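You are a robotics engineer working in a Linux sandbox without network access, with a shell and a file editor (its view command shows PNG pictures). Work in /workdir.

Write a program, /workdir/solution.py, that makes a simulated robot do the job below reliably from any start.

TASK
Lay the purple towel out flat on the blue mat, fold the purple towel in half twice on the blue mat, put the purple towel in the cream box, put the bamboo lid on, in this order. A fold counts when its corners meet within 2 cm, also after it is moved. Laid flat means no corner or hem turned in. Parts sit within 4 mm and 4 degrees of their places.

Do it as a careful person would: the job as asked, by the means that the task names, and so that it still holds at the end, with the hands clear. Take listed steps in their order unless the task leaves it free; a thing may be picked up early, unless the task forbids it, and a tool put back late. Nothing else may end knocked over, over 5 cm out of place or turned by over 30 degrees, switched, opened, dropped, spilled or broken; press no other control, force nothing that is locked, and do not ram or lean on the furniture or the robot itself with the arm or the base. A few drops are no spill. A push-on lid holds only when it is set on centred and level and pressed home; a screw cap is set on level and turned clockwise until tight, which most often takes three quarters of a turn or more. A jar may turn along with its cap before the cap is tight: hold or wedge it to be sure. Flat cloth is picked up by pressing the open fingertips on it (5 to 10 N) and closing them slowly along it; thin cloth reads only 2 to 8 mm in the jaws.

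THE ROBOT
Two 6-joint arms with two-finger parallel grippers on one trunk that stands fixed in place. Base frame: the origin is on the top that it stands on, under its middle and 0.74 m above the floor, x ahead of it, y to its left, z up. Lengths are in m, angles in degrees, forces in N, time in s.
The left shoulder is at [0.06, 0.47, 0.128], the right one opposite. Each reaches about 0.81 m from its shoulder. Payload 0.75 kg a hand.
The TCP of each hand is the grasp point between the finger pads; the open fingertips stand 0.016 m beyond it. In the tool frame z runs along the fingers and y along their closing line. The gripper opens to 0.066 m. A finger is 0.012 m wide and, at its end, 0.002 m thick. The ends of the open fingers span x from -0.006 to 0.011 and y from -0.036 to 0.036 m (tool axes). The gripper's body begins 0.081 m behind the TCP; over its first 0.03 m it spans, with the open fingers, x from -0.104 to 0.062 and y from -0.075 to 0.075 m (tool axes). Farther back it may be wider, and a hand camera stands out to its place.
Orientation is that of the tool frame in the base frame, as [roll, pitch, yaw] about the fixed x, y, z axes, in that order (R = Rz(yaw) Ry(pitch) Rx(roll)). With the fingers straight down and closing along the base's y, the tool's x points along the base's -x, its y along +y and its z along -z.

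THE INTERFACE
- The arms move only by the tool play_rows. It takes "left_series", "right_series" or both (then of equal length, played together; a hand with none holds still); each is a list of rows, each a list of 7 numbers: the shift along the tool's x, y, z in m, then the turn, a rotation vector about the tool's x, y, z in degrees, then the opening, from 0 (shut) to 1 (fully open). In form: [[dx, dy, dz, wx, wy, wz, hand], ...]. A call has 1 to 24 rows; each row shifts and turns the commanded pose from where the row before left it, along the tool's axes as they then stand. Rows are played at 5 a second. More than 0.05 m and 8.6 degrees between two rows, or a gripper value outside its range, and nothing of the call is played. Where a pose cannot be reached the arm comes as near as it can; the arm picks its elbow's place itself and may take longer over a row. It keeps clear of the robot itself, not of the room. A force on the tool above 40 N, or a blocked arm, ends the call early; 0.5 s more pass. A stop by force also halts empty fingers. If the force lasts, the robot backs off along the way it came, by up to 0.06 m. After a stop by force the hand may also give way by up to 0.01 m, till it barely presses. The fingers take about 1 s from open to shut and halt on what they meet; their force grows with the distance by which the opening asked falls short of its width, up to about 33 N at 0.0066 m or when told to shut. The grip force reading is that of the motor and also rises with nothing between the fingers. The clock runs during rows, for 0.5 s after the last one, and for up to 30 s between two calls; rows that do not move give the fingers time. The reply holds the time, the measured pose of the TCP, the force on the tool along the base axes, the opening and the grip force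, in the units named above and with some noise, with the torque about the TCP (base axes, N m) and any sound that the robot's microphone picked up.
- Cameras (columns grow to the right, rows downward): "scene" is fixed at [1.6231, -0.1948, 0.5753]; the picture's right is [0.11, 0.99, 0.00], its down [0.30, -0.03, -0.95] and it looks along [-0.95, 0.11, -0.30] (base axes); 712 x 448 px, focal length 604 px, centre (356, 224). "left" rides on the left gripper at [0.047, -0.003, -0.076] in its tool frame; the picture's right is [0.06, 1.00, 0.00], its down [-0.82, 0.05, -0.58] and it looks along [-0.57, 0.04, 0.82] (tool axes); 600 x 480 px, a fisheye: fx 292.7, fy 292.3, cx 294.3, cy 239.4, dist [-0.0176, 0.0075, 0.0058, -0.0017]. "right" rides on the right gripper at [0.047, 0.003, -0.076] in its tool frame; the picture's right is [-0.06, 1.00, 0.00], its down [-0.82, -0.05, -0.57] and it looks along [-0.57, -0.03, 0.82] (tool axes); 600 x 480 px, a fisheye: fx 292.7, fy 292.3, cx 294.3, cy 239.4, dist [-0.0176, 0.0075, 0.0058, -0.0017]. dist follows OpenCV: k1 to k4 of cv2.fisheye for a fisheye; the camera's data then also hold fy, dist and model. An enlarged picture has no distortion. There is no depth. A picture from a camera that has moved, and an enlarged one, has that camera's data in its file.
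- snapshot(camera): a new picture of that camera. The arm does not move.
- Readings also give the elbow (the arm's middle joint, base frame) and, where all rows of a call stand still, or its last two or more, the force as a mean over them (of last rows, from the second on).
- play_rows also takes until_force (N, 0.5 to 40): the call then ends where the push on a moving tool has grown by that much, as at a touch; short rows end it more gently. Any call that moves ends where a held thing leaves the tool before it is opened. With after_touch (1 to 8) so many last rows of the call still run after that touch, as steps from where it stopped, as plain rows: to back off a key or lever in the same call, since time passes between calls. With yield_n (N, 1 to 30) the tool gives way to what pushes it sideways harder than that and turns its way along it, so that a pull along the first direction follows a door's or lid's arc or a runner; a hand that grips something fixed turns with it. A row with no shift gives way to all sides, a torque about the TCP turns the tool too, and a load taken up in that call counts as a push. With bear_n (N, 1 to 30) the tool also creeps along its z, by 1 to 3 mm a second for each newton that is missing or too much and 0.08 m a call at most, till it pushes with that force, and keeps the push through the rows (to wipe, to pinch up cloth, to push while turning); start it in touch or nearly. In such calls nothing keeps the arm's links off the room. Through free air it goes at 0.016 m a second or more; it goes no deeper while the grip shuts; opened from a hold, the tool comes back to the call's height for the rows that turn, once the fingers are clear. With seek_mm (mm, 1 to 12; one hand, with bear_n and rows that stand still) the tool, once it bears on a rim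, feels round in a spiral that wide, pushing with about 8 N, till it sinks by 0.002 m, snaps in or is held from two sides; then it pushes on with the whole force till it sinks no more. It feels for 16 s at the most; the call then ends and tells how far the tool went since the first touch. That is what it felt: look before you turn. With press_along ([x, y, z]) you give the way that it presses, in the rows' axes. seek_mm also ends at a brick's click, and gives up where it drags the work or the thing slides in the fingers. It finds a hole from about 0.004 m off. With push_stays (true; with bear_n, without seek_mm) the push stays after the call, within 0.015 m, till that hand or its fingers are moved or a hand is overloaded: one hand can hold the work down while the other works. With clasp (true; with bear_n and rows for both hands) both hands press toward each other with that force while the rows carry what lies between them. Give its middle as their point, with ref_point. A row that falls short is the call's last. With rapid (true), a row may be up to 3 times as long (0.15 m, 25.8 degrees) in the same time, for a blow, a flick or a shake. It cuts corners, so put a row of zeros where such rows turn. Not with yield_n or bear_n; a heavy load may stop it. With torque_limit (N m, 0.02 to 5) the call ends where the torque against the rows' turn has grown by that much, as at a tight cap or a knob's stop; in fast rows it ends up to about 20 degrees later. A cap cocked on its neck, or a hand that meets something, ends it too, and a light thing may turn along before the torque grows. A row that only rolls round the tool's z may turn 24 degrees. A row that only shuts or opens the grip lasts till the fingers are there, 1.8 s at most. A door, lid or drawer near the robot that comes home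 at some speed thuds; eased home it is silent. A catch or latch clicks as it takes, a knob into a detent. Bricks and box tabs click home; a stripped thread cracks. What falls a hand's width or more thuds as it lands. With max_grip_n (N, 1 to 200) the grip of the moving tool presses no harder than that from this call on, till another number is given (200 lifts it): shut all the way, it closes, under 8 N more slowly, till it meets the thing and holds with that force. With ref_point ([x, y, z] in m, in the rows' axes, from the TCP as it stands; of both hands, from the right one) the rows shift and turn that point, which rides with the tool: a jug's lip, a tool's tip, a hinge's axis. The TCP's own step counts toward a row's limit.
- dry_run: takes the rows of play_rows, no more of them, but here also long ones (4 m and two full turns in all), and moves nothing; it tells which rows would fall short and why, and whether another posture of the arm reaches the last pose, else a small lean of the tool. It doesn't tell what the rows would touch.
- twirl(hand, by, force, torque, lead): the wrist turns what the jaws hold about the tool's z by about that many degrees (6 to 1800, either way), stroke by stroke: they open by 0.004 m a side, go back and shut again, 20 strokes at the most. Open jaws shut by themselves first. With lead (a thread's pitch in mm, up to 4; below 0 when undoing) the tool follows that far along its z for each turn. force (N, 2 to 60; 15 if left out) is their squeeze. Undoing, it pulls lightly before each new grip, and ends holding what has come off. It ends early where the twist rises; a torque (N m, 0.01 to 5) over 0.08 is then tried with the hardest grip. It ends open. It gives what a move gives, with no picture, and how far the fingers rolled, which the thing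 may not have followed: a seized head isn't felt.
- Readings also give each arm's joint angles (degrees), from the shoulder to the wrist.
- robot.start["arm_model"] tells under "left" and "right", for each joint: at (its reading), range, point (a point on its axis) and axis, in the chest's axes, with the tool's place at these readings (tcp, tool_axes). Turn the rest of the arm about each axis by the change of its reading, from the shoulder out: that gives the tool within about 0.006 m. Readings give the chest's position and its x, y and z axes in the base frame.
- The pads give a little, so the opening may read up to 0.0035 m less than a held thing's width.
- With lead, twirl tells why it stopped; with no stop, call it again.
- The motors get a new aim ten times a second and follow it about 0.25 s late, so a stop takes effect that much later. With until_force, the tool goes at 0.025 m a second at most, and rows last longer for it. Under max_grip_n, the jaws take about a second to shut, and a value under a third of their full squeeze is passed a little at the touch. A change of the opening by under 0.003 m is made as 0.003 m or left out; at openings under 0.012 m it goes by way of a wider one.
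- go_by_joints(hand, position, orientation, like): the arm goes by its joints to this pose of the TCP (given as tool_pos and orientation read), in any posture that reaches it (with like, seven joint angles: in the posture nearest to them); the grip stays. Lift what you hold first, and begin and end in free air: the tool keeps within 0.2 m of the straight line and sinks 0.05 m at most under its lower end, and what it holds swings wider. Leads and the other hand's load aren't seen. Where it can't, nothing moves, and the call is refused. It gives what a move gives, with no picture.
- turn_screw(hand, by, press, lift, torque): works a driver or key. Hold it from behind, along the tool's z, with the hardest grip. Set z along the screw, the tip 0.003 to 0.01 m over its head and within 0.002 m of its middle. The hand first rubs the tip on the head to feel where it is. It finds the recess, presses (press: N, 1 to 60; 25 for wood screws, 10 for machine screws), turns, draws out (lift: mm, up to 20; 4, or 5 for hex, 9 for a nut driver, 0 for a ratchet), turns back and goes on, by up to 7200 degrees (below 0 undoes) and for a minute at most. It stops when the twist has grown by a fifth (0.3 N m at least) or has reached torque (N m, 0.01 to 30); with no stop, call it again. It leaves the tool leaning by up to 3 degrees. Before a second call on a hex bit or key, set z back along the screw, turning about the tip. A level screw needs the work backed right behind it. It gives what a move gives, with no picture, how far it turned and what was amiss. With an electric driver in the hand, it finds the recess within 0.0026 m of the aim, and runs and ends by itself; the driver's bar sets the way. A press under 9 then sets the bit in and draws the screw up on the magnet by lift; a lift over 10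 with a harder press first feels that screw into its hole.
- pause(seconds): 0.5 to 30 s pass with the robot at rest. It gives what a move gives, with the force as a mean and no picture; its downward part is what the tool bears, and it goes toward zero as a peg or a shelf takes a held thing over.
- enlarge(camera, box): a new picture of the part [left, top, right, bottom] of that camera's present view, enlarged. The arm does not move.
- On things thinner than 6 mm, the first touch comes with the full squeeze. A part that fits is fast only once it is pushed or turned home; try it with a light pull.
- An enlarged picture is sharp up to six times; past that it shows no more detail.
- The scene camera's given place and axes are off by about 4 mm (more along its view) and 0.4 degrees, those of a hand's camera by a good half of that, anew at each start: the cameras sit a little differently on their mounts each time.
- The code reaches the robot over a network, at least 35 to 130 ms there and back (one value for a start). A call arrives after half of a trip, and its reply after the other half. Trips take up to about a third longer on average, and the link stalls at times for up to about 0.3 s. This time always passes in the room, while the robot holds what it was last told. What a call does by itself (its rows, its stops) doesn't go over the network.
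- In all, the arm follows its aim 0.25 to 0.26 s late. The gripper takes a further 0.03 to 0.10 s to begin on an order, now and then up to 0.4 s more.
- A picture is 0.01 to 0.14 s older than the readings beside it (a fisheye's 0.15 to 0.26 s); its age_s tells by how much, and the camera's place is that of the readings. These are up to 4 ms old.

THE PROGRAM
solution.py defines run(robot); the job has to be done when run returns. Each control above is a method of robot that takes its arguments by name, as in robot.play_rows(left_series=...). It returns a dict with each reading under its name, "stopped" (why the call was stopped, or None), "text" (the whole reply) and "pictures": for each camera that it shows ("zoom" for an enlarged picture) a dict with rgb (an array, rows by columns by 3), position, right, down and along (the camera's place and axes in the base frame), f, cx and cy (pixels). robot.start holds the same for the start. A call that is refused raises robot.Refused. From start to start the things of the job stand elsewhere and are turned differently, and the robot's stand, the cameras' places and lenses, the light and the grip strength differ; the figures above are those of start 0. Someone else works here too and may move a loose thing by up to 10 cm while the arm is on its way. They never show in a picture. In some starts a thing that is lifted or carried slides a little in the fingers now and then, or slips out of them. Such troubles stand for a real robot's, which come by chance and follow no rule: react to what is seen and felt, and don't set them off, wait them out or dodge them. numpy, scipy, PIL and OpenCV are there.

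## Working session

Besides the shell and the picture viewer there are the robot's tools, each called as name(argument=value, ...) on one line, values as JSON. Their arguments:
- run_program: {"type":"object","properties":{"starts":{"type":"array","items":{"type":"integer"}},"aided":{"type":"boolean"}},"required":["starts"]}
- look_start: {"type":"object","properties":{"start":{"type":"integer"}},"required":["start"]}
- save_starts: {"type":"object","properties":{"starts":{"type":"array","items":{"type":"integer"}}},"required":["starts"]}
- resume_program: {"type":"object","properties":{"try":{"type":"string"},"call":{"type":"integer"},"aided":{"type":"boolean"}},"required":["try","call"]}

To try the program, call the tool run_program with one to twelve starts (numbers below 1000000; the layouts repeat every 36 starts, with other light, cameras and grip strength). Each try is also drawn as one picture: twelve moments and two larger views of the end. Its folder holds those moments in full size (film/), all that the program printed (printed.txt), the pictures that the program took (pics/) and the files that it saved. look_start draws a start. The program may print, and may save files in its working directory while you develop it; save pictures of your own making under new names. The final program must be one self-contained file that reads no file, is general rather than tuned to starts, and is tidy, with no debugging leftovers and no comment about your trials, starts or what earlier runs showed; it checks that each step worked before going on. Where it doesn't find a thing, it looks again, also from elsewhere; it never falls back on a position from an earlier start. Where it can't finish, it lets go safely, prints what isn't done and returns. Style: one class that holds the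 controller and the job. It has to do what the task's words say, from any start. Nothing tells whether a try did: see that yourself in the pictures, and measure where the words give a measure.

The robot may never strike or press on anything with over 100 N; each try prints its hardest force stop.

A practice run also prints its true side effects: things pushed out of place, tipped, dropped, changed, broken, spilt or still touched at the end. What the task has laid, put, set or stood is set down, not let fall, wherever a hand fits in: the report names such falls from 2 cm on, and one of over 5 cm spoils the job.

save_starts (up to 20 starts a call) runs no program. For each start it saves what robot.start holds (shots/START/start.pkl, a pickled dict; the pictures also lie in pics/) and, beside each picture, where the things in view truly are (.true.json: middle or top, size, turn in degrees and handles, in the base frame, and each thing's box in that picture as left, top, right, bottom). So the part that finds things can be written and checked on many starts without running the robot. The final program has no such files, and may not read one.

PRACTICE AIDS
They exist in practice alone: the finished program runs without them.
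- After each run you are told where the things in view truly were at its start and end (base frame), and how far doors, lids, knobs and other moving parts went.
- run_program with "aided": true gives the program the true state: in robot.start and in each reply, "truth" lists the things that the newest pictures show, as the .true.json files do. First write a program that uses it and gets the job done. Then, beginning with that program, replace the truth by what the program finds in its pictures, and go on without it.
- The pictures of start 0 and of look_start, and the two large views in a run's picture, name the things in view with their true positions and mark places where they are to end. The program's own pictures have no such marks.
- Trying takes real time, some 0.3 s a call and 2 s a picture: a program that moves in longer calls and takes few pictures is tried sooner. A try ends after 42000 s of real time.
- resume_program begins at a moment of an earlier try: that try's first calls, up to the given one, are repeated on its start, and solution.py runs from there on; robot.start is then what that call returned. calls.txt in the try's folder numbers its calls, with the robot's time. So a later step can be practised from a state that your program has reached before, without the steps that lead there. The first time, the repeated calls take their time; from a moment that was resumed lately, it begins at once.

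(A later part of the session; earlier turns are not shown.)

```bash
cd /workdir; sed -n 420,730p dev/job.py
```

```text
            self.lay_out(towel, *edges[way], way)
        else:
            self.laid_ways = []
            yaw = self.hang_by_tip(towel)
            self.take_tail()
            self.lay_by_diagonal(yaw)
            self.doubled = True

    def lay_out(self, towel, left, right, way):
        """Hang the towel by a long edge and draw it down on the mat, outward (way 1) or inward (-1)."""
        self.pinch_edge(towel, left, right, way)
        near, y = self.towel_place()
        gap = min(np.linalg.norm(right - left) + 0.007, TOWEL_LENGTH) - 2 * EDGE_INSET
        end = near + TOWEL_WIDTH / 2 + way * (TOWEL_WIDTH / 2 - HELD_HEM)
        start = np.clip(end - way * 0.35, 0.13, 0.55)
        self.move(self.pair([((left[0] + right[0] + 2 * start) / 4, 0.23), (start, 0.32)], y, gap))
        curve = ((0.265, 0.24), (0.18, 0.19), (0.088, 0.115), (0.02, 0.04), (0.0, 0.012))
        self.move(self.pair([(end - way * rest, height) for rest, height in curve], y, gap))
        self.release(HANDS, 0.5, (0, 0, 0.08))

    def shake_out(self, towel):
        """Lift the towel by its top layer, so that any folds fall open, and trail it down on the mat."""
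        middle, yaw = towel.points.mean(0), 0.0
        hand, boxed = "left" if middle[1] > 0.2 else "right", depth_in(self.box, middle) > -0.05
        spots = np.linspace(towel.points[(towel.points @ [1 if boxed else -1, -1]).argmax()], middle, 12)
        spot = spots[np.minimum(depths_in_towel(towel, spots), 0.045).argmax()]
        if boxed:
            yaw, room = self.box[3], CASE_HALF - [0.06, 0.06]
            spot = self.box[:2] + turn(yaw)[:2, :2] @ np.clip((spot - self.box[:2]) @ turn(yaw)[:2, :2], -room, room)
        self.layered = False
        self.travel({hand: posture(hand, spot, 0.075, yaw)}, EDGE_GRIP)
        self.play({hand: [[*self.pose(hand), row] for row in [EDGE_GRIP] * 23 + [0]]}, bear_n=5)
        self.holding.add(hand)
        y = self.mat[1] + (0.05 if hand == "left" else -0.06)
        trail = ((0.3, 0.49), (0.44, 0.42), (0.42, 0.3), (0.3, 0.15), (0.19, 0.04))
        self.move({hand: [posture(hand, spot, 0.42, yaw), *(posture(hand, (x, y), height, yaw) for x, height in trail)]}, grip=0)
        self.release([hand], EDGE_GRIP)

    def hang_by_tip(self, towel):
        """Lift the towel by its sharpest tip, and trail its lowest corner out on the mat; gives the hand's yaw.

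        That corner flares toward the side of the fingers where the cloth lay, so this side has to trail."""
        def merit(corner):
            tried = sum(np.linalg.norm(corner.at - tip) < 0.12 for tip in self.tried_tips[-2:])
            stretch = max(np.linalg.norm(corner.at - SHOULDER["left"][:2]) - 0.55, 0)
            return corner.sharpness - 0.3 * corner.inward[0] - tried - 5 * stretch

        tips = [corner for corner in corners_of(towel) if np.linalg.norm(corner.at - SHOULDER["left"][:2]) > 0.17]
        far = SimpleNamespace(at=towel.points[towel.points[:, 0].argmax()], inward=np.array([-1.0, 0.0]))
        tip = max(tips, key=merit, default=far)
        self.tried_tips.append(tip.at)
        yaw = wrap(bearing(tip.inward), 180)
        self.pinch(towel, {"left": (tip.at + 0.022 * tip.inward, yaw)}, 1.0)
        hold = -90 if heading(yaw) @ tip.inward > 0 else 85
        lifted = (self.pose("left")[:2] + [0.3, 0.3]) / 2
        self.move({"left": [posture("left", lifted, 0.3, (yaw + hold) / 2),
                            *(posture("left", (0.27, y), 0.49, hold) for y in (0.22, 0.13, 0.04))]})
        length = hanging_length(self.picture("scene"), self.pose("left")[:3])
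        if length < 0.36:
            self.move({"left": [posture("left", (0.29, y), height, hold) for y, height in ((0.1, 0.4), (0.16, 0.3), (0.42, 0.04))]})
            self.release(["left"], 0.7)
            self.layered = True
            raise Setback("the towel did not hang by a corner")
        trail = ((0.07, -0.02), (0.13, 0.005), (0.2, 0.04), (0.28, 0.11), (0.34, 0.18))
        self.move({"left": [posture("left", (0.27, y), length - drop, hold) for y, drop in trail]})
        return hold

    def take_tail(self):
        """With the right hand, take the corner that lies opposite the held one."""
        for attempt in range(3):
            self.travel({"right": posture("right", (0.25, -0.01), 0.17, 80)})
            tail = outline_of([self.look("right")], LAYER)
            if tail is None or tail.points[:, 1].min() > 0.21:
                raise Setback("the towel's free corner has not trailed out")
            tip = tail.points[tail.points[:, 1].argmin()]
            inward = unit(self.pose("left")[:2] - tip)
            try:
                self.pinch(tail, {"right": (tip + (0.025 + 0.005 * attempt) * inward, bearing(inward))}, 1.0)
                return
            except Setback:
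                if "left" not in self.holding or attempt == 2:
                    raise

    def lay_by_diagonal(self, yaw):
        """Lay the doubled towel down with a brisk start, so that both hanging corners trail."""
        y, yaws = self.towel_place()[1] + 0.035, (yaw, 90)
        self.move(self.pair([(0.28, 0.27)], y, 0.36, yaws))
        self.move(self.pair([(0.18, 0.3), (0.14, 0.275)], y, 0.405, yaws))
        sweep = ((0.22, 0.235), (0.28, 0.18), (0.32, 0.13), (0.35, 0.09), (0.375, 0.06), (0.4, 0.04), (0.42, 0.025), (0.435, 0.02))
        self.play({hand: [[*pose, 0] for pose in way] for hand, way in self.pair(sweep, y, 0.405, yaws).items()}, rapid=True)
        self.release(HANDS, 0.6, (0, 0, 0.07))

    def fold_across(self, towel):
        """Fold the far edge onto the near one, with a hand at either corner."""
        def arc(stages):
            return {hand: [swung(hand, posture(hand, starts[hand] + share * (goals[hand] - starts[hand]), height, yaws[hand]), lean * outward)
                           for share, height, lean in stages] for hand in HANDS}

        near_right, near_left, far_left, far_right = quad_of(towel)[0]
        self.layered, self.laid_ways = True, []
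        self.pinch_edge(towel, far_left, far_right, 1)
        starts = {hand: self.pose(hand)[:2] for hand in HANDS}
        along = unit(near_right - near_left)
        outward = across(along)
        yaws = {"left": bearing(along), "right": bearing(-along)}
        corners = {"left": near_left + 0.018 * outward, "right": near_right + 0.018 * outward}
        offsets = {hand: (hem - self.overreach[0]) * outward + (0.0125 + side * EDGE_INSET) * along
                   for hand, side, hem in zip(HANDS, (1, -1), (HELD_HEM - 0.003, HELD_HEM - 0.008))}
        goals = {hand: corners[hand] + offsets[hand] for hand in HANDS}
        try:
            self.move(arc([(0.2, 0.06, 0), (0.6, 0.07, 5)]))
            for hand in HANDS:
                goals[hand] = corner_near(self.look(hand), corners[hand], LAYER) + offsets[hand]
            self.move(arc([(0.8, 0.052, 24)]))
            self.settle({hand: way[0] for hand, way in arc([(1, 0.02, 30)]).items()}, 0.006)
        except Setback:
            back = {hand: way for hand, way in arc([(0.5, 0.09, 0), (-0.08, 0.02, 0)]).items() if hand in self.holding}
            if back:
                self.move(back)
                self.release(list(back), 0.5)
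            raise
        self.release(HANDS, 0.4, (*-0.02 * outward, 0.04))

    def fold_along(self, towel):
        """Fold the left end onto the right one, having drawn the towel clear of the box if need be."""
        near_right, near_left, far_left, far_right = quad_of(towel)[0]
        along = unit(near_right + far_right - near_left - far_left)
        outward, yaw = across(along), bearing(across(along))
        start = near_left + FOLD_INSET * unit(far_left - near_left) + EDGE_BITE * along
        room = -depth_in(self.box, near_right + np.outer([0.03, 0.09], outward)).max()
        draw = np.clip(STACK_ROOM - room, 0, 0.08)
        self.pinch(towel, {"left": (start, yaw)}, EDGE_GRIP, 2, -6)
        corner = near_right - (0.018 + draw) * along
        if draw > 0:
            start = start - draw * along
            self.move({"left": [posture("left", start, 0.04, yaw)]})
        goal = corner + (FOLD_INSET + 0.004) * outward + (self.overreach[1] - 0.0355) * along
        self.move({"left": [posture("left", start + share * (goal - start), height, yaw)
                            for share, height in ((0.12, 0.06), (0.3, 0.11), (0.62, 0.12))]})
        goal += corner_near(self.look("left"), corner, 2 * LAYER) - corner
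        self.move({"left": [posture("left", goal - back * along, height, yaw)
                            for back, height in ((0.04, 0.1), (0.015, 0.075), (0.004, 0.05))]})
        self.settle({"left": posture("left", goal, 0.026, yaw)})
        self.let_down("left", -along, 0.006, (0.04, -10))
        self.move({"left": [self.pose("left") + [*ahead * along, rise, 0, 0, 0] for ahead, rise in ((0, 0.012), (0.015, 0.05))]})

    def inner_tip(self, hand, opening):
        here = self.pose(hand)
        return here[:3] + opening / 2 * axes_of(here)[:, 1]

    def let_down(self, hand, inward, held, end, **options):
        """Open to an end (opening, tilt): the inner finger stays on the cloth while the outer one lets its edge down."""
        pin = self.inner_tip(hand, held)
        stages = np.linspace((held, self.pose(hand)[4:] @ inward), end, 11)[1:]
        self.holding.clear()
        self.play({hand: [pinning(pin, inward, *stage) for stage in stages]}, **options)

    def scoop(self, towel, edge, inward):
        """Pin the stack with the right hand's inner finger, and slide the outer one under its edge."""
        def pose(height):
            return pinning(np.array([*edge + 0.054 * inward, height]), inward, FULL_OPENING, SCOOP_TILTS[0])[:6]

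        self.travel({"right": pose(0.08)})
        edge = edge + (self.found_again("right", towel, edge, 0.018) - edge) @ inward * inward
        self.settle({"right": pose(0.036)}, 0.003)
        self.move({"right": [pose(4 * LAYER)]})
        self.play({"right": [[*self.pose("right"), 1.0]] * 4}, bear_n=6)
        pin = self.inner_tip("right", FULL_OPENING)
        rows = [pinning(pin, inward, *stage) for stage in zip(np.linspace(FULL_OPENING, STACK_HELD, 13), SCOOP_TILTS)][1:]
        self.play({"right": [*rows, [*rows[-1][:6], 0]]}, bear_n=6)
        self.holding.add("right")

    def carry_stack(self, origin, inward, stages):
        """Lead the stack's held end through stages: how far inward of the origin, and how high."""
        poses = [posture("right", origin + ahead * inward, height, bearing(inward) - 90) for ahead, height in stages]
        self.move({"right": [swung("right", pose, CARRY_TILT * inward) for pose in poses]}, grip=0)

    def release_stack(self, inward):
        """Let go with the inner finger pressing on the layers, so that the outer one does not drag them apart."""
        self.play({"right": [[*self.pose("right"), STACK_HELD / FULL_OPENING]] * 5}, bear_n=5)
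        self.let_down("right", inward, STACK_HELD, (FULL_OPENING, 7), bear_n=5)
        pin = self.inner_tip("right", FULL_OPENING)
        self.move({"right": [pinning(pin + [0, 0, rise], inward, FULL_OPENING, 2) for rise in (0.003, 0.06)]})

    def put_in_box(self, towel):
        """Lift the folded towel by its loose corners, which hang it a little askew, and lay it in the box."""
        near_right, near_left, far_left, far_right = quad_of(towel)[0]
        inward = unit(near_left + far_left - near_right - far_right)
        edge = near_right + STACK_INSET * unit(far_right - near_right)
        home = edge + 0.08 * inward
        self.find_box()
        way, way_back = -heading(self.box[3] - STACK_SKEW), heading(bearing(inward) - STACK_SKEW)
        middle = self.box[:2] - 0.021 * across(heading(self.box[3]))
        self.scoop(towel, edge, inward)
        self.carry_stack(home, inward, [(-0.028, 0.055)])
        if self.reading["right_opening"] < STACK_LEAST:
            self.carry_stack(home, inward, LAYING[-1:])
            self.release_stack(inward)
            raise Setback("the fingers did not catch all layers")
        self.carry_stack(home, inward, [(-0.01, 0.08), (0.04, 0.16), (0.04, 0.25)])
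        for stages in (LAYING[:2], LAYING[2:4]):
            self.carry_stack(middle, way, stages)
            moved = self.box_moved()
            if moved or self.reading["right_opening"] < STACK_LEAST:
                self.carry_stack(middle, way, LAYING[:1])
                self.carry_stack(home, way_back, LAYING)
                self.release_stack(way_back)
                raise Setback("the box was moved" if moved else "a layer slipped out of the fingers")
        self.carry_stack(middle, way, LAYING[4:])
        self.release_stack(way)
        towel = outline_of([self.find_box()], 0.004 + 4 * LAYER)
        if towel is None or depth_in(self.box, towel.points).min() < -0.002:
            raise Setback("the towel does not lie inside the box")
        if not (has_size(towel, FOLDED_TWICE[::-1], 0.02) and self.corners_meet(towel, {"right": 3}, 2, MOST_GAP_IN_BOX)):
            raise Setback("the folds came apart in the box")

    # ------------------------------------------------------------ the lid

    def close_box(self):
        for attempt in range(6):
            try:
                if self.lid_on_box():
                    self.grip_knob(self.find_lid())
                    self.put_lid_back()
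                self.put_lid_on(watch_box=attempt < 3)
                return
            except Setback as problem:
                print(f"Trying again: {problem}.")
                self.recover()
        raise Setback("the lid does not go on")

    def put_lid_on(self, watch_box):
        """Measure the box from close above it, fetch the lid, seat it, and check it from the same place."""
        self.find_box()
        over_box = posture("right", self.box[:2], LID_CARRY, self.box[3])
        self.travel({"right": over_box})
        self.box, hits = fit_box(self.look("right"), self.box, 2.0)
        if np.sort(hits)[1] < 0.3:
            raise Setback("the box is not where it was")
        self.lid = self.grip_knob(self.find_lid())
        self.move({"right": [self.lid + [0, 0, LID_CARRY - self.lid[2], 0, 0, 0], over_box]})
        seated = self.box + [0, 0, PLATE, 0, 0, 0]
        seat = self.held_lid()(seated)
        if watch_box and self.box_moved():
            raise Setback("the box was moved")
        self.settle({"right": seat + [0, 0, PLUG + 0.007, 0, 0, 0]}, 0.002)
        downhill = np.zeros(2)
        for _ in range(4):
            self.work_in(0.006 * downhill, seat[2])
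            self.move({"right": [over_box]}, grip=1.0)
            lid, hits = fit_lid(self.look("right", False), seated)
            off = lid - seated
            if np.sort(hits)[1] < 0.3:
                break
            if off[2] < 0.0025 and np.linalg.norm(off[4:]) < 1.0:
                return
            downhill = -unit(off[4:])
            self.grip_knob(lid)
            seat[2] = seated[2] + KNOB_GRIP
        raise Setback("the lid did not sink into its seat")

    def grip_knob(self, lid):
        """Take the lid by its knob; gives the lid's pose as seen from close by."""
        self.travel({"right": lid + [0, 0, 0.055, 0, 0, 0]})
        lid, hits = fit_lid(self.look("right", False), lid)
        if np.sort(hits)[1] < 0.3:
            raise Setback("the lid is not where it was")
        self.settle({"right": lid + [0, 0, KNOB_GRIP, 0, 0, 0]})
        self.knob_offset = (lid - self.pose("right"))[:2] @ heading(lid[3])
        self.play({"right": [[*self.pose("right"), 0]]})
        if not 0.015 < self.reading["right_opening"] < 0.034:
            self.release(["right"], 1.0)
            raise Setback("the fingers missed the knob")
        self.holding.add("right")
        return lid

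    def held_lid(self):
        """A function that gives the hand's pose for a pose of the lid, as the lid now sits in the fingers."""
        view, hand = self.look("right", False), self.pose("right")
        guess = hand + [*self.knob_offset * heading(hand[3]), -KNOB_GRIP, 0, 0, 0]
        lid, hits = fit_rectangle(view, view.red - view.blue, CASE_HALF, guess,
                                  np.array([0.001, 0.001, 0.005, 3, 4, 4]), (0.025, 0.01, 0.004), 0.02)
        if np.sort(hits)[1] < 0.1:
            raise Setback("the lid cannot be made out in the hand")
        offset, twist = (hand - lid)[:3] @ axes_of(lid), axes_of(lid).T @ axes_of(hand)
        return lambda goal: pose_of("right", goal[:3] + axes_of(goal) @ offset, axes_of(goal) @ twist)

    def work_in(self, shift, height):
        """Circle the lid under a light push until its plug sinks into the box, and let go of it."""
        for radius in (0.008, 0.013):
            circle = [shift + radius * heading(self.box[3] + angle) for angle in range(0, 421, 30)]
            here = self.pose("right")
            self.play({"right": [[*(here + [*spot, 0, 0, 0, 0]), 0] for spot in [(0, 0)] * 5 + circle + [shift] * 3]}, bear_n=3)
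            if abs(self.pose("right")[2] - height) < 0.005:
                self.release(["right"], 0.6, (0, 0, 0.035))
                return
        raise Setback("the lid does not find its seat")

    def put_lid_back(self):
        now = self.pose("right")
        above = np.array([*now[:2], LID_CARRY, now[3], 0, 0]), self.lid + [0, 0, LID_CARRY - self.lid[2], 0, 0, 0]
        self.move({"right": [*above, self.lid + [0, 0, 0.03, 0, 0, 0]]})
        self.settle({"right": self.lid + [0, 0, KNOB_GRIP + 0.002, 0, 0, 0]}, 0.004)
        self.release(["right"], 0.6)


def run(robot):
    TowelJob(robot).run()
```

```bash
cd /workdir; cat dev/core.py
```

```text
from itertools import combinations
from types import SimpleNamespace

import cv2
import numpy as np
from scipy.ndimage import gaussian_filter, gaussian_filter1d, maximum_filter1d, median_filter
from scipy.optimize import least_squares
from scipy.spatial import cKDTree
from scipy.spatial.transform import Rotation

HANDS = ("left", "right")
SHOULDER = {"left": np.array([0.06, 0.47, 0.128]), "right": np.array([0.06, -0.47, 0.128])}
UPPER_ARM, FOREARM, WRIST_TO_TCP, TCP_TO_TIP = 0.3059, 0.3, 0.2, 0.016
FULL_OPENING = 0.066
FINGER_CORNER = (0.0075, 0.034)
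MOST_LEAN, LONGEST_SPAN = 20, 0.588
LONGEST_ROW = np.array([0.049, 8.5])
FINGERS_DOWN = np.diag([-1.0, 1.0, -1.0])
OFFSET_SPREAD = np.array([0.015, 0.012, 0.012, 0.05, 0.03, 0.05, 0.01, 0.01, 0.003])
PLAY_SPREAD = np.repeat([0.0012, 0.004], 3)
MARKS = 100

MAT_HALF = np.array([0.185, 0.23])
GRID_HALF, GRID_STEP = np.array([0.16, 0.2]), 0.04
TABLE_TINT = np.array([-0.075, -0.035])

TOWEL_WIDTH, TOWEL_LENGTH, LAYER = 0.297, 0.396, 0.0055
FLAT, OPEN_AREA = (0.389, 0.287), 0.082
FOLDED_ONCE, FOLDED_TWICE = (0.393, 0.143), (0.189, 0.142)
EVEN_FOLDS, MOST_GAP, MOST_GAP_IN_BOX, EDGE_STEP = (0.1385, 0.186), 0.0185, 0.0215, 0.0055
EDGE_INSET, EDGE_BITE, EDGE_GRIP, HELD_HEM = 0.018, 0.012, 0.7, 0.031
FOLD_INSET, STACK_INSET, STACK_SKEW = 0.05, 0.035, 9
STACK_ROOM, STACK_HELD, STACK_LEAST = 0.065, 0.012, 0.008
SCOOP_TILTS, CARRY_TILT = (19, 20.5, 22, 24, 26.5, *[28] * 8), 21
LAYING = [(0.08, 0.25), (0.08, 0.18), (0.062, 0.148), (0.012, 0.1), (-0.03, 0.068), (-0.042, 0.054), (-0.033, 0.025)]

CASE_HALF, OPENING_HALF = np.array([0.124, 0.099]), np.array([0.12, 0.095])
BOX_GAP, LEEWAY = 0.032, 0.018
RIM_HEIGHT, PLATE, PLUG, KNOB_GRIP = 0.055, 0.005, 0.007, 0.008

PARKING = {"left": ((0.3, 0.42), 0.25, 0), "right": ((0.28, -0.36), 0.24, 20)}
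CLEAR_HEIGHT, LID_CARRY = 0.11, 0.105

CELL = 0.002
PLAN = np.stack(np.meshgrid(np.arange(0.0, 0.66, CELL), np.arange(-0.8, 0.8, CELL), indexing="ij"), -1)
WORKTOP = (np.abs(PLAN - [0.34, 0]) < [0.26, 0.64]).all(-1)


class Setback(Exception):
    """A step did not work out."""


# ---------------------------------------------------------------- geometry
# A hand's pose is [x, y, z, yaw, lean_x, lean_y]: the point between its fingertips, the heading
# of its camera (the jaws close across it), and how far the fingers are swung toward +x and +y.

def rotation(vector):
    return Rotation.from_rotvec(np.asarray(vector, float)).as_matrix()


def turn(degrees):
    return rotation([0, 0, np.radians(degrees)])


def heading(degrees):
    return np.array([np.cos(np.radians(degrees)), np.sin(np.radians(degrees))])


def bearing(vector):
    return float(np.degrees(np.arctan2(vector[1], vector[0])))


def wrap(degrees, period=360.0):
    return (degrees + period / 2) % period - period / 2


def unit(vector):
    return vector / (np.linalg.norm(vector, axis=-1, keepdims=True) + 1e-12)


def across(vector):
    return np.array([-vector[1], vector[0]])


def axes_of(pose):
    return rotation(np.radians([pose[5], -pose[4], 0])) @ turn(pose[3]) @ FINGERS_DOWN


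def pose_of(hand, tip, axes):
    lean = unit(axes[:2, 2]) * np.degrees(np.arccos(np.clip(-axes[2, 2], -1, 1)))
    upright = rotation(np.radians([lean[1], -lean[0], 0])).T @ axes
    arm = bearing(tip - SHOULDER[hand])
    return np.array([*tip, arm + wrap(bearing(-upright[:, 0]) - arm), *lean])


def skeleton(hand, tcp, axes):
    """The arm's six joints with its tool at this pose: a point of each one's axis, and the axes."""
    shoulder, wrist = SHOULDER[hand], tcp - WRIST_TO_TCP * axes[:, 2]
    span = np.clip(np.linalg.norm(wrist - shoulder), 0.05, UPPER_ARM + FOREARM - 1e-4)
    hinge = unit(np.cross([0, 0, 1], wrist - shoulder))
    lift = np.arccos((UPPER_ARM**2 + span**2 - FOREARM**2) / (2 * UPPER_ARM * span))
    elbow = shoulder + UPPER_ARM * rotation(-lift * hinge) @ unit(wrist - shoulder)
    forearm = unit(wrist - elbow)
    return (np.array([shoulder, shoulder, elbow, wrist, wrist, wrist]),
            np.array([[0, 0, 1], hinge, hinge, forearm, unit(np.cross(forearm, axes[:, 2])), axes[:, 2]]))


def error_model(hand, tcp, axes):
    """The tool's shift and turn per unit of offset in each joint and of shift in the arm's foot."""
    points, spins = skeleton(hand, tcp, axes)
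    return np.hstack([np.hstack([np.cross(spins, tcp - points), spins]).T, np.eye(6, 3)])


def within_reach(hand, pose):
    """Whether the arm gets to the pose with some room to spare in every joint."""
    axes = axes_of(pose)
    points, spins = skeleton(hand, pose[:3] - TCP_TO_TIP * axes[:, 2], axes)
    forearm = spins[3] @ axes
    span, rise = np.linalg.norm(points[3] - points[0]), (points[2, 2] - points[0, 2]) / UPPER_ARM
    bend, roll = np.degrees(np.arccos(np.clip(forearm[2], -1, 1))), bearing(forearm[:2] * [-1, 1])
    return bool(0.17 < span < LONGEST_SPAN and rise > 0.225 and 12 < bend < 119 and abs(roll) < 166)


def posture(hand, spot, height, yaw, level=False, standoff=0.0):
    """The most upright pose that reaches the point, or points at it from a standoff.

    Level: with both fingertips equally high, if it can."""
    out = unit(np.asarray(spot) - SHOULDER[hand][:2])
    yaw = bearing(out) + wrap(yaw - bearing(out))
    along = heading(yaw) * np.sign(heading(yaw) @ out + 1e-9)
    for way, most in [(along, MOST_LEAN + 1)] * level + [(out, 95)]:
        for lean in np.arange(0, most, 2.0):
            pose = np.array([*spot, height, yaw, *(way * lean)])
            pose[:3] -= standoff * axes_of(pose)[:, 2]
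            if within_reach(hand, pose):
                return pose
    raise Setback(f"a place is out of the {hand} hand's reach")


def level_yaw(hand, spot, yaw):
    """The yaw nearest to this one at which both fingertips get down on the spot without much lean."""
    out = np.asarray(spot) - SHOULDER[hand][:2]
    for trial in np.linspace(yaw, yaw + wrap(bearing(out) - yaw, 180), 16):
        if abs(posture(hand, spot, 0.01, trial, True)[4:] @ across(heading(trial))) < 1:
            break
    return trial


def swung(hand, pose, lean):
    """The pose with as much of this further lean as the arm allows."""
    poses = [pose + [0, 0, 0, 0, *(share * np.asarray(lean))] for share in np.linspace(1, 0, 11)]
    return next((pose for pose in poses if within_reach(hand, pose)), pose)


def pinning(pin, inward, opening, tilt):
    """A hand's pose and grip with its inner fingertip at the pin, and the outer one lower by the tilt."""
    middle = pin - opening / 2 * np.array([*heading(tilt)[0] * inward, heading(tilt)[1]])
    return np.array([*middle, wrap(bearing(inward) - 90), *tilt * inward, opening / FULL_OPENING])


def read_pose(reading, hand):
    axes = Rotation.from_euler("xyz", reading[hand + "_orientation"], degrees=True).as_matrix()
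    return np.array(reading[hand + "_tool_pos"], float), axes


def eased(hand, tcp, axes):
    """The tool swung outward about its fingertips as far as it takes to keep the elbow bent."""
    tip = tcp + TCP_TO_TIP * axes[:, 2]
    hinge = unit(np.cross(tip - SHOULDER[hand], [0, 0, 1]))
    for lean in np.arange(0, 20, 0.5):
        leaned = rotation(np.radians(lean) * hinge) @ axes
        if np.linalg.norm(tip - (TCP_TO_TIP + WRIST_TO_TCP) * leaned[:, 2] - SHOULDER[hand]) < LONGEST_SPAN + 0.001:
            break
    return tip - TCP_TO_TIP * leaned[:, 2], leaned


def with_sag(hand, tcp, axes):
    """The aim that lets the soft arm come to rest at this pose."""
    out = tcp[:2] - SHOULDER[hand][:2]
    return tcp + [0, 0, 0.055 * out @ out], rotation([*across(out) * -0.058, 0]) @ axes


# ---------------------------------------------------------------- pictures

def make_view(picture, cast=(0.0, 0.0)):
    """A picture with its camera, its log brightness and its red and blue tints against green."""
    u, _, vt = np.linalg.svd(np.array([picture["right"], picture["down"], picture["along"]]).T)
    logs = np.log(cv2.GaussianBlur(picture["rgb"].astype(np.float32), (0, 0), 1.0) + 4)
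    return SimpleNamespace(
        rgb=picture["rgb"], at=np.array(picture["position"], float), axes=u @ vt,
        focal=np.array([picture["f"], picture.get("fy", picture["f"])]),
        centre=np.array([picture["cx"], picture["cy"]]),
        fisheye=np.array(picture["dist"]) if picture.get("model") == "fisheye" else None,
        light=logs[..., 1], red=logs[..., 0] - logs[..., 1] - np.float32(cast[0]),
        blue=logs[..., 2] - logs[..., 1] - np.float32(cast[1]))


def lens_gain(view, angle):
    return np.polyval([*view.fisheye[::-1], 1.0], np.minimum(angle**2, 2.5))


def project(view, points):
    local = (np.asarray(points, float) - view.at) @ view.axes
    if view.fisheye is None:
        return local[..., :2] / np.maximum(local[..., 2:], 1e-6) * view.focal + view.centre
    angle = np.arctan2(np.linalg.norm(local[..., :2], axis=-1, keepdims=True), local[..., 2:])
    return unit(local[..., :2]) * angle * lens_gain(view, angle) * view.focal + view.centre


def rays(view, pixels):
    flat = (np.asarray(pixels, float) - view.centre) / view.focal
    if view.fisheye is None:
        return unit(np.concatenate([flat, np.ones_like(flat[..., :1])], -1)) @ view.axes.T
    angle = radius = np.linalg.norm(flat, axis=-1, keepdims=True)
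    for _ in range(4):
        angle = radius / lens_gain(view, angle)
    return np.concatenate([unit(flat) * np.sin(angle), np.cos(angle)], -1) @ view.axes.T


def on_level(view, pixels, height=0.0):
    """Where the pixels' rays meet a level plane (x, y)."""
    ray = rays(view, pixels)
    return view.at[:2] + ray[..., :2] * (height - view.at[2]) / np.minimum(ray[..., 2:], -1e-3)


def sample(image, pixels):
    """The image's values at an array of pixels; 0 outside it."""
    pixels = np.asarray(pixels, np.float32)
    flat = pixels.reshape(-1, 2)
    rows = np.zeros((len(flat) // 1024 + 1, 1024, 2), np.float32)
    rows.reshape(-1, 2)[:len(flat)] = flat
    values = cv2.remap(image.astype(np.float32), rows, None, cv2.INTER_LINEAR)
    return values.reshape(-1, *image.shape[2:])[:len(flat)].reshape(*pixels.shape[:-1], *image.shape[2:])


def morph(mask, operation, size):
    disc = cv2.getStructuringElement(cv2.MORPH_ELLIPSE, (size, size))
    return cv2.morphologyEx(mask.astype(np.uint8), operation, disc) > 0


def lit(view, share):
    return view.light > np.percentile(view.light[::4, ::4], 95) + np.log(share)


def mat_mask(view):
    mask = (view.blue - view.red > 0.15) & (view.red < 0.1 * view.blue) & (view.blue > 0.06) & lit(view, 0.3)
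    return morph(morph(mask, cv2.MORPH_CLOSE, 3), cv2.MORPH_OPEN, 5)


def table_mask(view):
    mask = np.hypot(view.red - TABLE_TINT[0], view.blue - TABLE_TINT[1]) < 0.05
    mask |= (view.rgb.min(-1) > 230) & ~towel_mask(view)
    return morph(mask & lit(view, 0.45), cv2.MORPH_OPEN, 3)


def towel_mask(view, dimmest=0.42):
    mask = (view.red > 0.03) & (view.red > 0.17 * view.blue) & (view.blue > 0.07) & (view.red + view.blue > 0.15)
    bright = view.light + view.blue > np.percentile(view.light[::4, ::4], 95) + np.log(dimmest)
    glaring = (view.rgb[..., ::2].min(-1) > 244) & (np.minimum(view.red, view.blue) > 0.025)
    return morph(mask & bright | glaring, cv2.MORPH_OPEN, 3)


def colour_cast(view):
    """How far this camera's rendering of the table top lies from the table's own tint."""
    x, y = np.meshgrid(np.arange(0.08, 0.52, 0.005), np.arange(-0.58, 0.58, 0.005))
    pixels = project(view, np.stack([x, y, 0 * x], -1))
    pixels = pixels[sample(lit(view, 0.55), pixels) > 0.99]
    clipped = sample(view.rgb.max(-1), pixels) > 250
    casts = (sample(np.dstack([view.red, view.blue]), pixels) - TABLE_TINT) * ~clipped[:, None]
    bins = np.arange(-0.2, 0.201, 0.005)
    counts = gaussian_filter(np.histogram2d(*casts.T, bins=(bins, bins), weights=1 - 0.9 * clipped)[0], 3)
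    choices = np.stack(np.meshgrid(bins[:-1], bins[:-1], indexing="ij"), -1) + 0.0025
    counts = (counts + 1e-6) * np.exp(-(choices**2).sum(-1) / 0.02)
    return choices[np.unravel_index(counts.argmax(), counts.shape)]


def crests(response, normal, where):
    """Sub-pixel maxima of a response along its normals: rows of x, y, normal x, normal y."""
    y, x = np.nonzero(where)
    at, normal = np.stack([x, y], -1), normal[y, x]
    before, here, after = sample(response, at - normal), response[y, x], sample(response, at + normal)
    shift = 0.5 * (before - after) / np.minimum(before - 2 * here + after, -1e-9)
    return np.hstack([at + normal * shift[:, None], normal])[(here >= before) & (here > after)]


def edges(image, where, least):
    slope = np.dstack([cv2.Sobel(image, -1, 1, 0), cv2.Sobel(image, -1, 0, 1)]) / 8
    size = np.linalg.norm(slope, axis=-1)
    return crests(size, unit(slope), where & (size > least))


def mat_marks(view):
    """Points on the mat's outline and on its printed lines."""
    mat = mat_mask(view)
    grey = view.rgb[..., 0].astype(np.float32) + view.rgb[..., 1]
    border = morph(mat, cv2.MORPH_DILATE, 9) & morph(table_mask(view), cv2.MORPH_DILATE, 9)
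    outline = edges(cv2.GaussianBlur(grey, (0, 0), 1.2), border, 8)
    smooth = cv2.GaussianBlur(np.log(grey + 8), (0, 0), 1.5)
    xx, xy, yy = (cv2.Sobel(smooth, -1, *order) / 4 for order in ((2, 0), (1, 1), (0, 2)))
    ridge, angle = np.hypot((xx - yy) / 2, xy) - (xx + yy) / 2, 0.5 * np.arctan2(-2 * xy, yy - xx)
    inside = morph(mat, cv2.MORPH_ERODE, 9) & (ridge > 0.006)
    return outline, crests(ridge, np.dstack([np.cos(angle), np.sin(angle)]), inside)


def thin(rows, most):
    return rows[::len(rows) // most + 1]


def move_view(view, pivot, error):
    """The view with its camera shifted by error[:3] and turned about the pivot by error[3:]."""
    spin = rotation(error[3:6])
    return SimpleNamespace(**{**vars(view), "at": pivot + error[:3] + spin @ (view.at - pivot), "axes": spin @ view.axes})


def fit_to_mat(view, pivot, guess, variance, mat):
    """The camera's error (shift, turn about the pivot) that puts the mat's lines in their places.

    Gives it with its covariance, or None. The guess and its covariance weigh in."""
    outline, lines = mat_marks(view)
    marks = np.vstack([thin(outline, 400), thin(lines, 1200)])
    printed = np.arange(len(marks)) >= len(thin(outline, 400))
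    to_mat = turn(mat[2]).T
    seen = move_view(view, pivot, guess)
    spot = (on_level(seen, marks[:, :2]) - mat[:2]) @ to_mat[:2, :2].T
    along = marks[:, :2] + marks[:, [3, 2]] * [-1, 1]
    run = unit((on_level(seen, along) - mat[:2]) @ to_mat[:2, :2].T - spot)
    keep = (np.abs(spot) < MAT_HALF + 0.09).all(1) & (np.abs(run).max(1) > 0.95) & (rays(seen, marks[:, :2])[:, 2] < -0.3)
    if keep.sum() < 120:
        return None
    ray, printed = rays(view, marks[keep, :2]), printed[keep]
    sheet = unit(np.cross(ray, rays(view, along[keep])))
    fixed = np.abs(run[keep]).argmin(1)
    index = np.arange(len(ray))
    scale, whiten = np.sqrt(np.diag(variance)), np.linalg.inv(np.linalg.cholesky(variance))

    def slant(spin):
        misses = (sheet @ (to_mat @ rotation(spin)).T)[index, 1 - fixed]
        return np.concatenate([misses / 0.05, (spin - guess[3:]) / scale[3:]])

    def misses(error):
        """How far each mark lies from its nearest line, in metres and in pixels."""
        spin = rotation(error[3:])
        eye = to_mat @ (pivot + error[:3] + spin @ (view.at - pivot) - [*mat[:2], 0])
        way = ray @ (to_mat @ spin).T
        down = np.minimum(way[:, 2], -1e-3)
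        place = eye[fixed] - way[index, fixed] * eye[2] / down
        line = np.clip(np.round(place / GRID_STEP) * GRID_STEP, -GRID_HALF[fixed], GRID_HALF[fixed])
        line = np.where(printed, line, np.sign(place) * MAT_HALF[fixed])
        return line - place, (line - place) * down / np.hypot(line - eye[fixed], eye[2]) * view.focal[0]

    def cost(error, width):
        miss = misses(error)[1] / width
        return np.concatenate([np.sign(miss) * np.sqrt(np.log1p(miss**2) * min(MARKS / len(miss), 0.25)), whiten @ (error - guess)])

    def on_outline(error):
        gaps = [misses(error)[0][~printed & (fixed == axis)] for axis in (0, 1)]
        return error + [*to_mat[:2, :2].T @ [np.median(gap) if len(gap) > 10 else 0 for gap in gaps], 0, 0, 0, 0]

    results = []
    upright = np.concatenate([guess[:3], least_squares(slant, guess[3:], loss="soft_l1", x_scale=0.01).x])
    for error in (guess, on_outline(upright), upright, on_outline(guess)):
        for width in (6.0, 2.0, 0.8):
            fit = least_squares(cost, error, args=(width,), x_scale=scale, max_nfev=12, ftol=1e-3)
            error = fit.x
        good = np.abs(misses(error)[1]) < 1.2
        sides = [good[~printed & (fixed == axis)] for axis in (0, 1)]
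        edge_share = min(side.mean() if len(side) > 20 else 1 for side in sides)
        plausible = np.linalg.norm(whiten @ (error - guess)) < 7
        if plausible and edge_share > 0.3 and min((good & (fixed == axis)).sum() for axis in (0, 1)) > 30:
            results.append((good.mean(), (error, np.linalg.inv(fit.jac.T @ fit.jac))))
            if good.mean() > 0.7 and edge_share > 0.6:
                break
    share, best = max(results, key=lambda result: result[0], default=(0, None))
    return best if share > 0.5 else None


def mount_shift(view, tcp, axes):
    """The camera's true place against its given one (tool axes), from the open fingers' outer corners."""
    corners = np.array([[FINGER_CORNER[0], side * FINGER_CORNER[1], TCP_TO_TIP] for side in (-1, 1)])
    expected = project(view, tcp + corners @ axes.T)
    dark = ~lit(view, 0.48) & (np.hypot(view.red, view.blue) < 0.16)
    count, labels = cv2.connectedComponents(morph(dark, cv2.MORPH_OPEN, 3).astype(np.uint8))
    found = []
    for side, pixel in zip((-1, 1), expected):
        x, y = (pixel + [side * 55, 55]).astype(int)
        rows, columns = np.nonzero(labels == max(np.bincount(labels[y - 15:y + 15, x - 15:x + 15].ravel(), minlength=2)[1:].argmax() + 1, 1))
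        points = np.stack([columns, rows], -1)
        points = points[np.linalg.norm(points - pixel, axis=1) < 50]
        if len(points) < 200:
            return None
        found.append(points[np.argsort(points @ [side * 0.6, 0.8])[:4]].mean(0))
    sight = rays(view, np.array(found)) @ axes
    eye = (view.at - tcp) @ axes
    normal = np.eye(3) - sight[:, :, None] * sight[:, None, :]
    shift = np.linalg.solve(normal.sum(0), np.einsum("nij,nj->i", normal, corners - eye))
    miss = np.abs(np.einsum("nij,nj->ni", normal, corners - eye - shift)).max()
    return shift if miss < 0.0012 and np.linalg.norm(shift) < 0.012 else None
```

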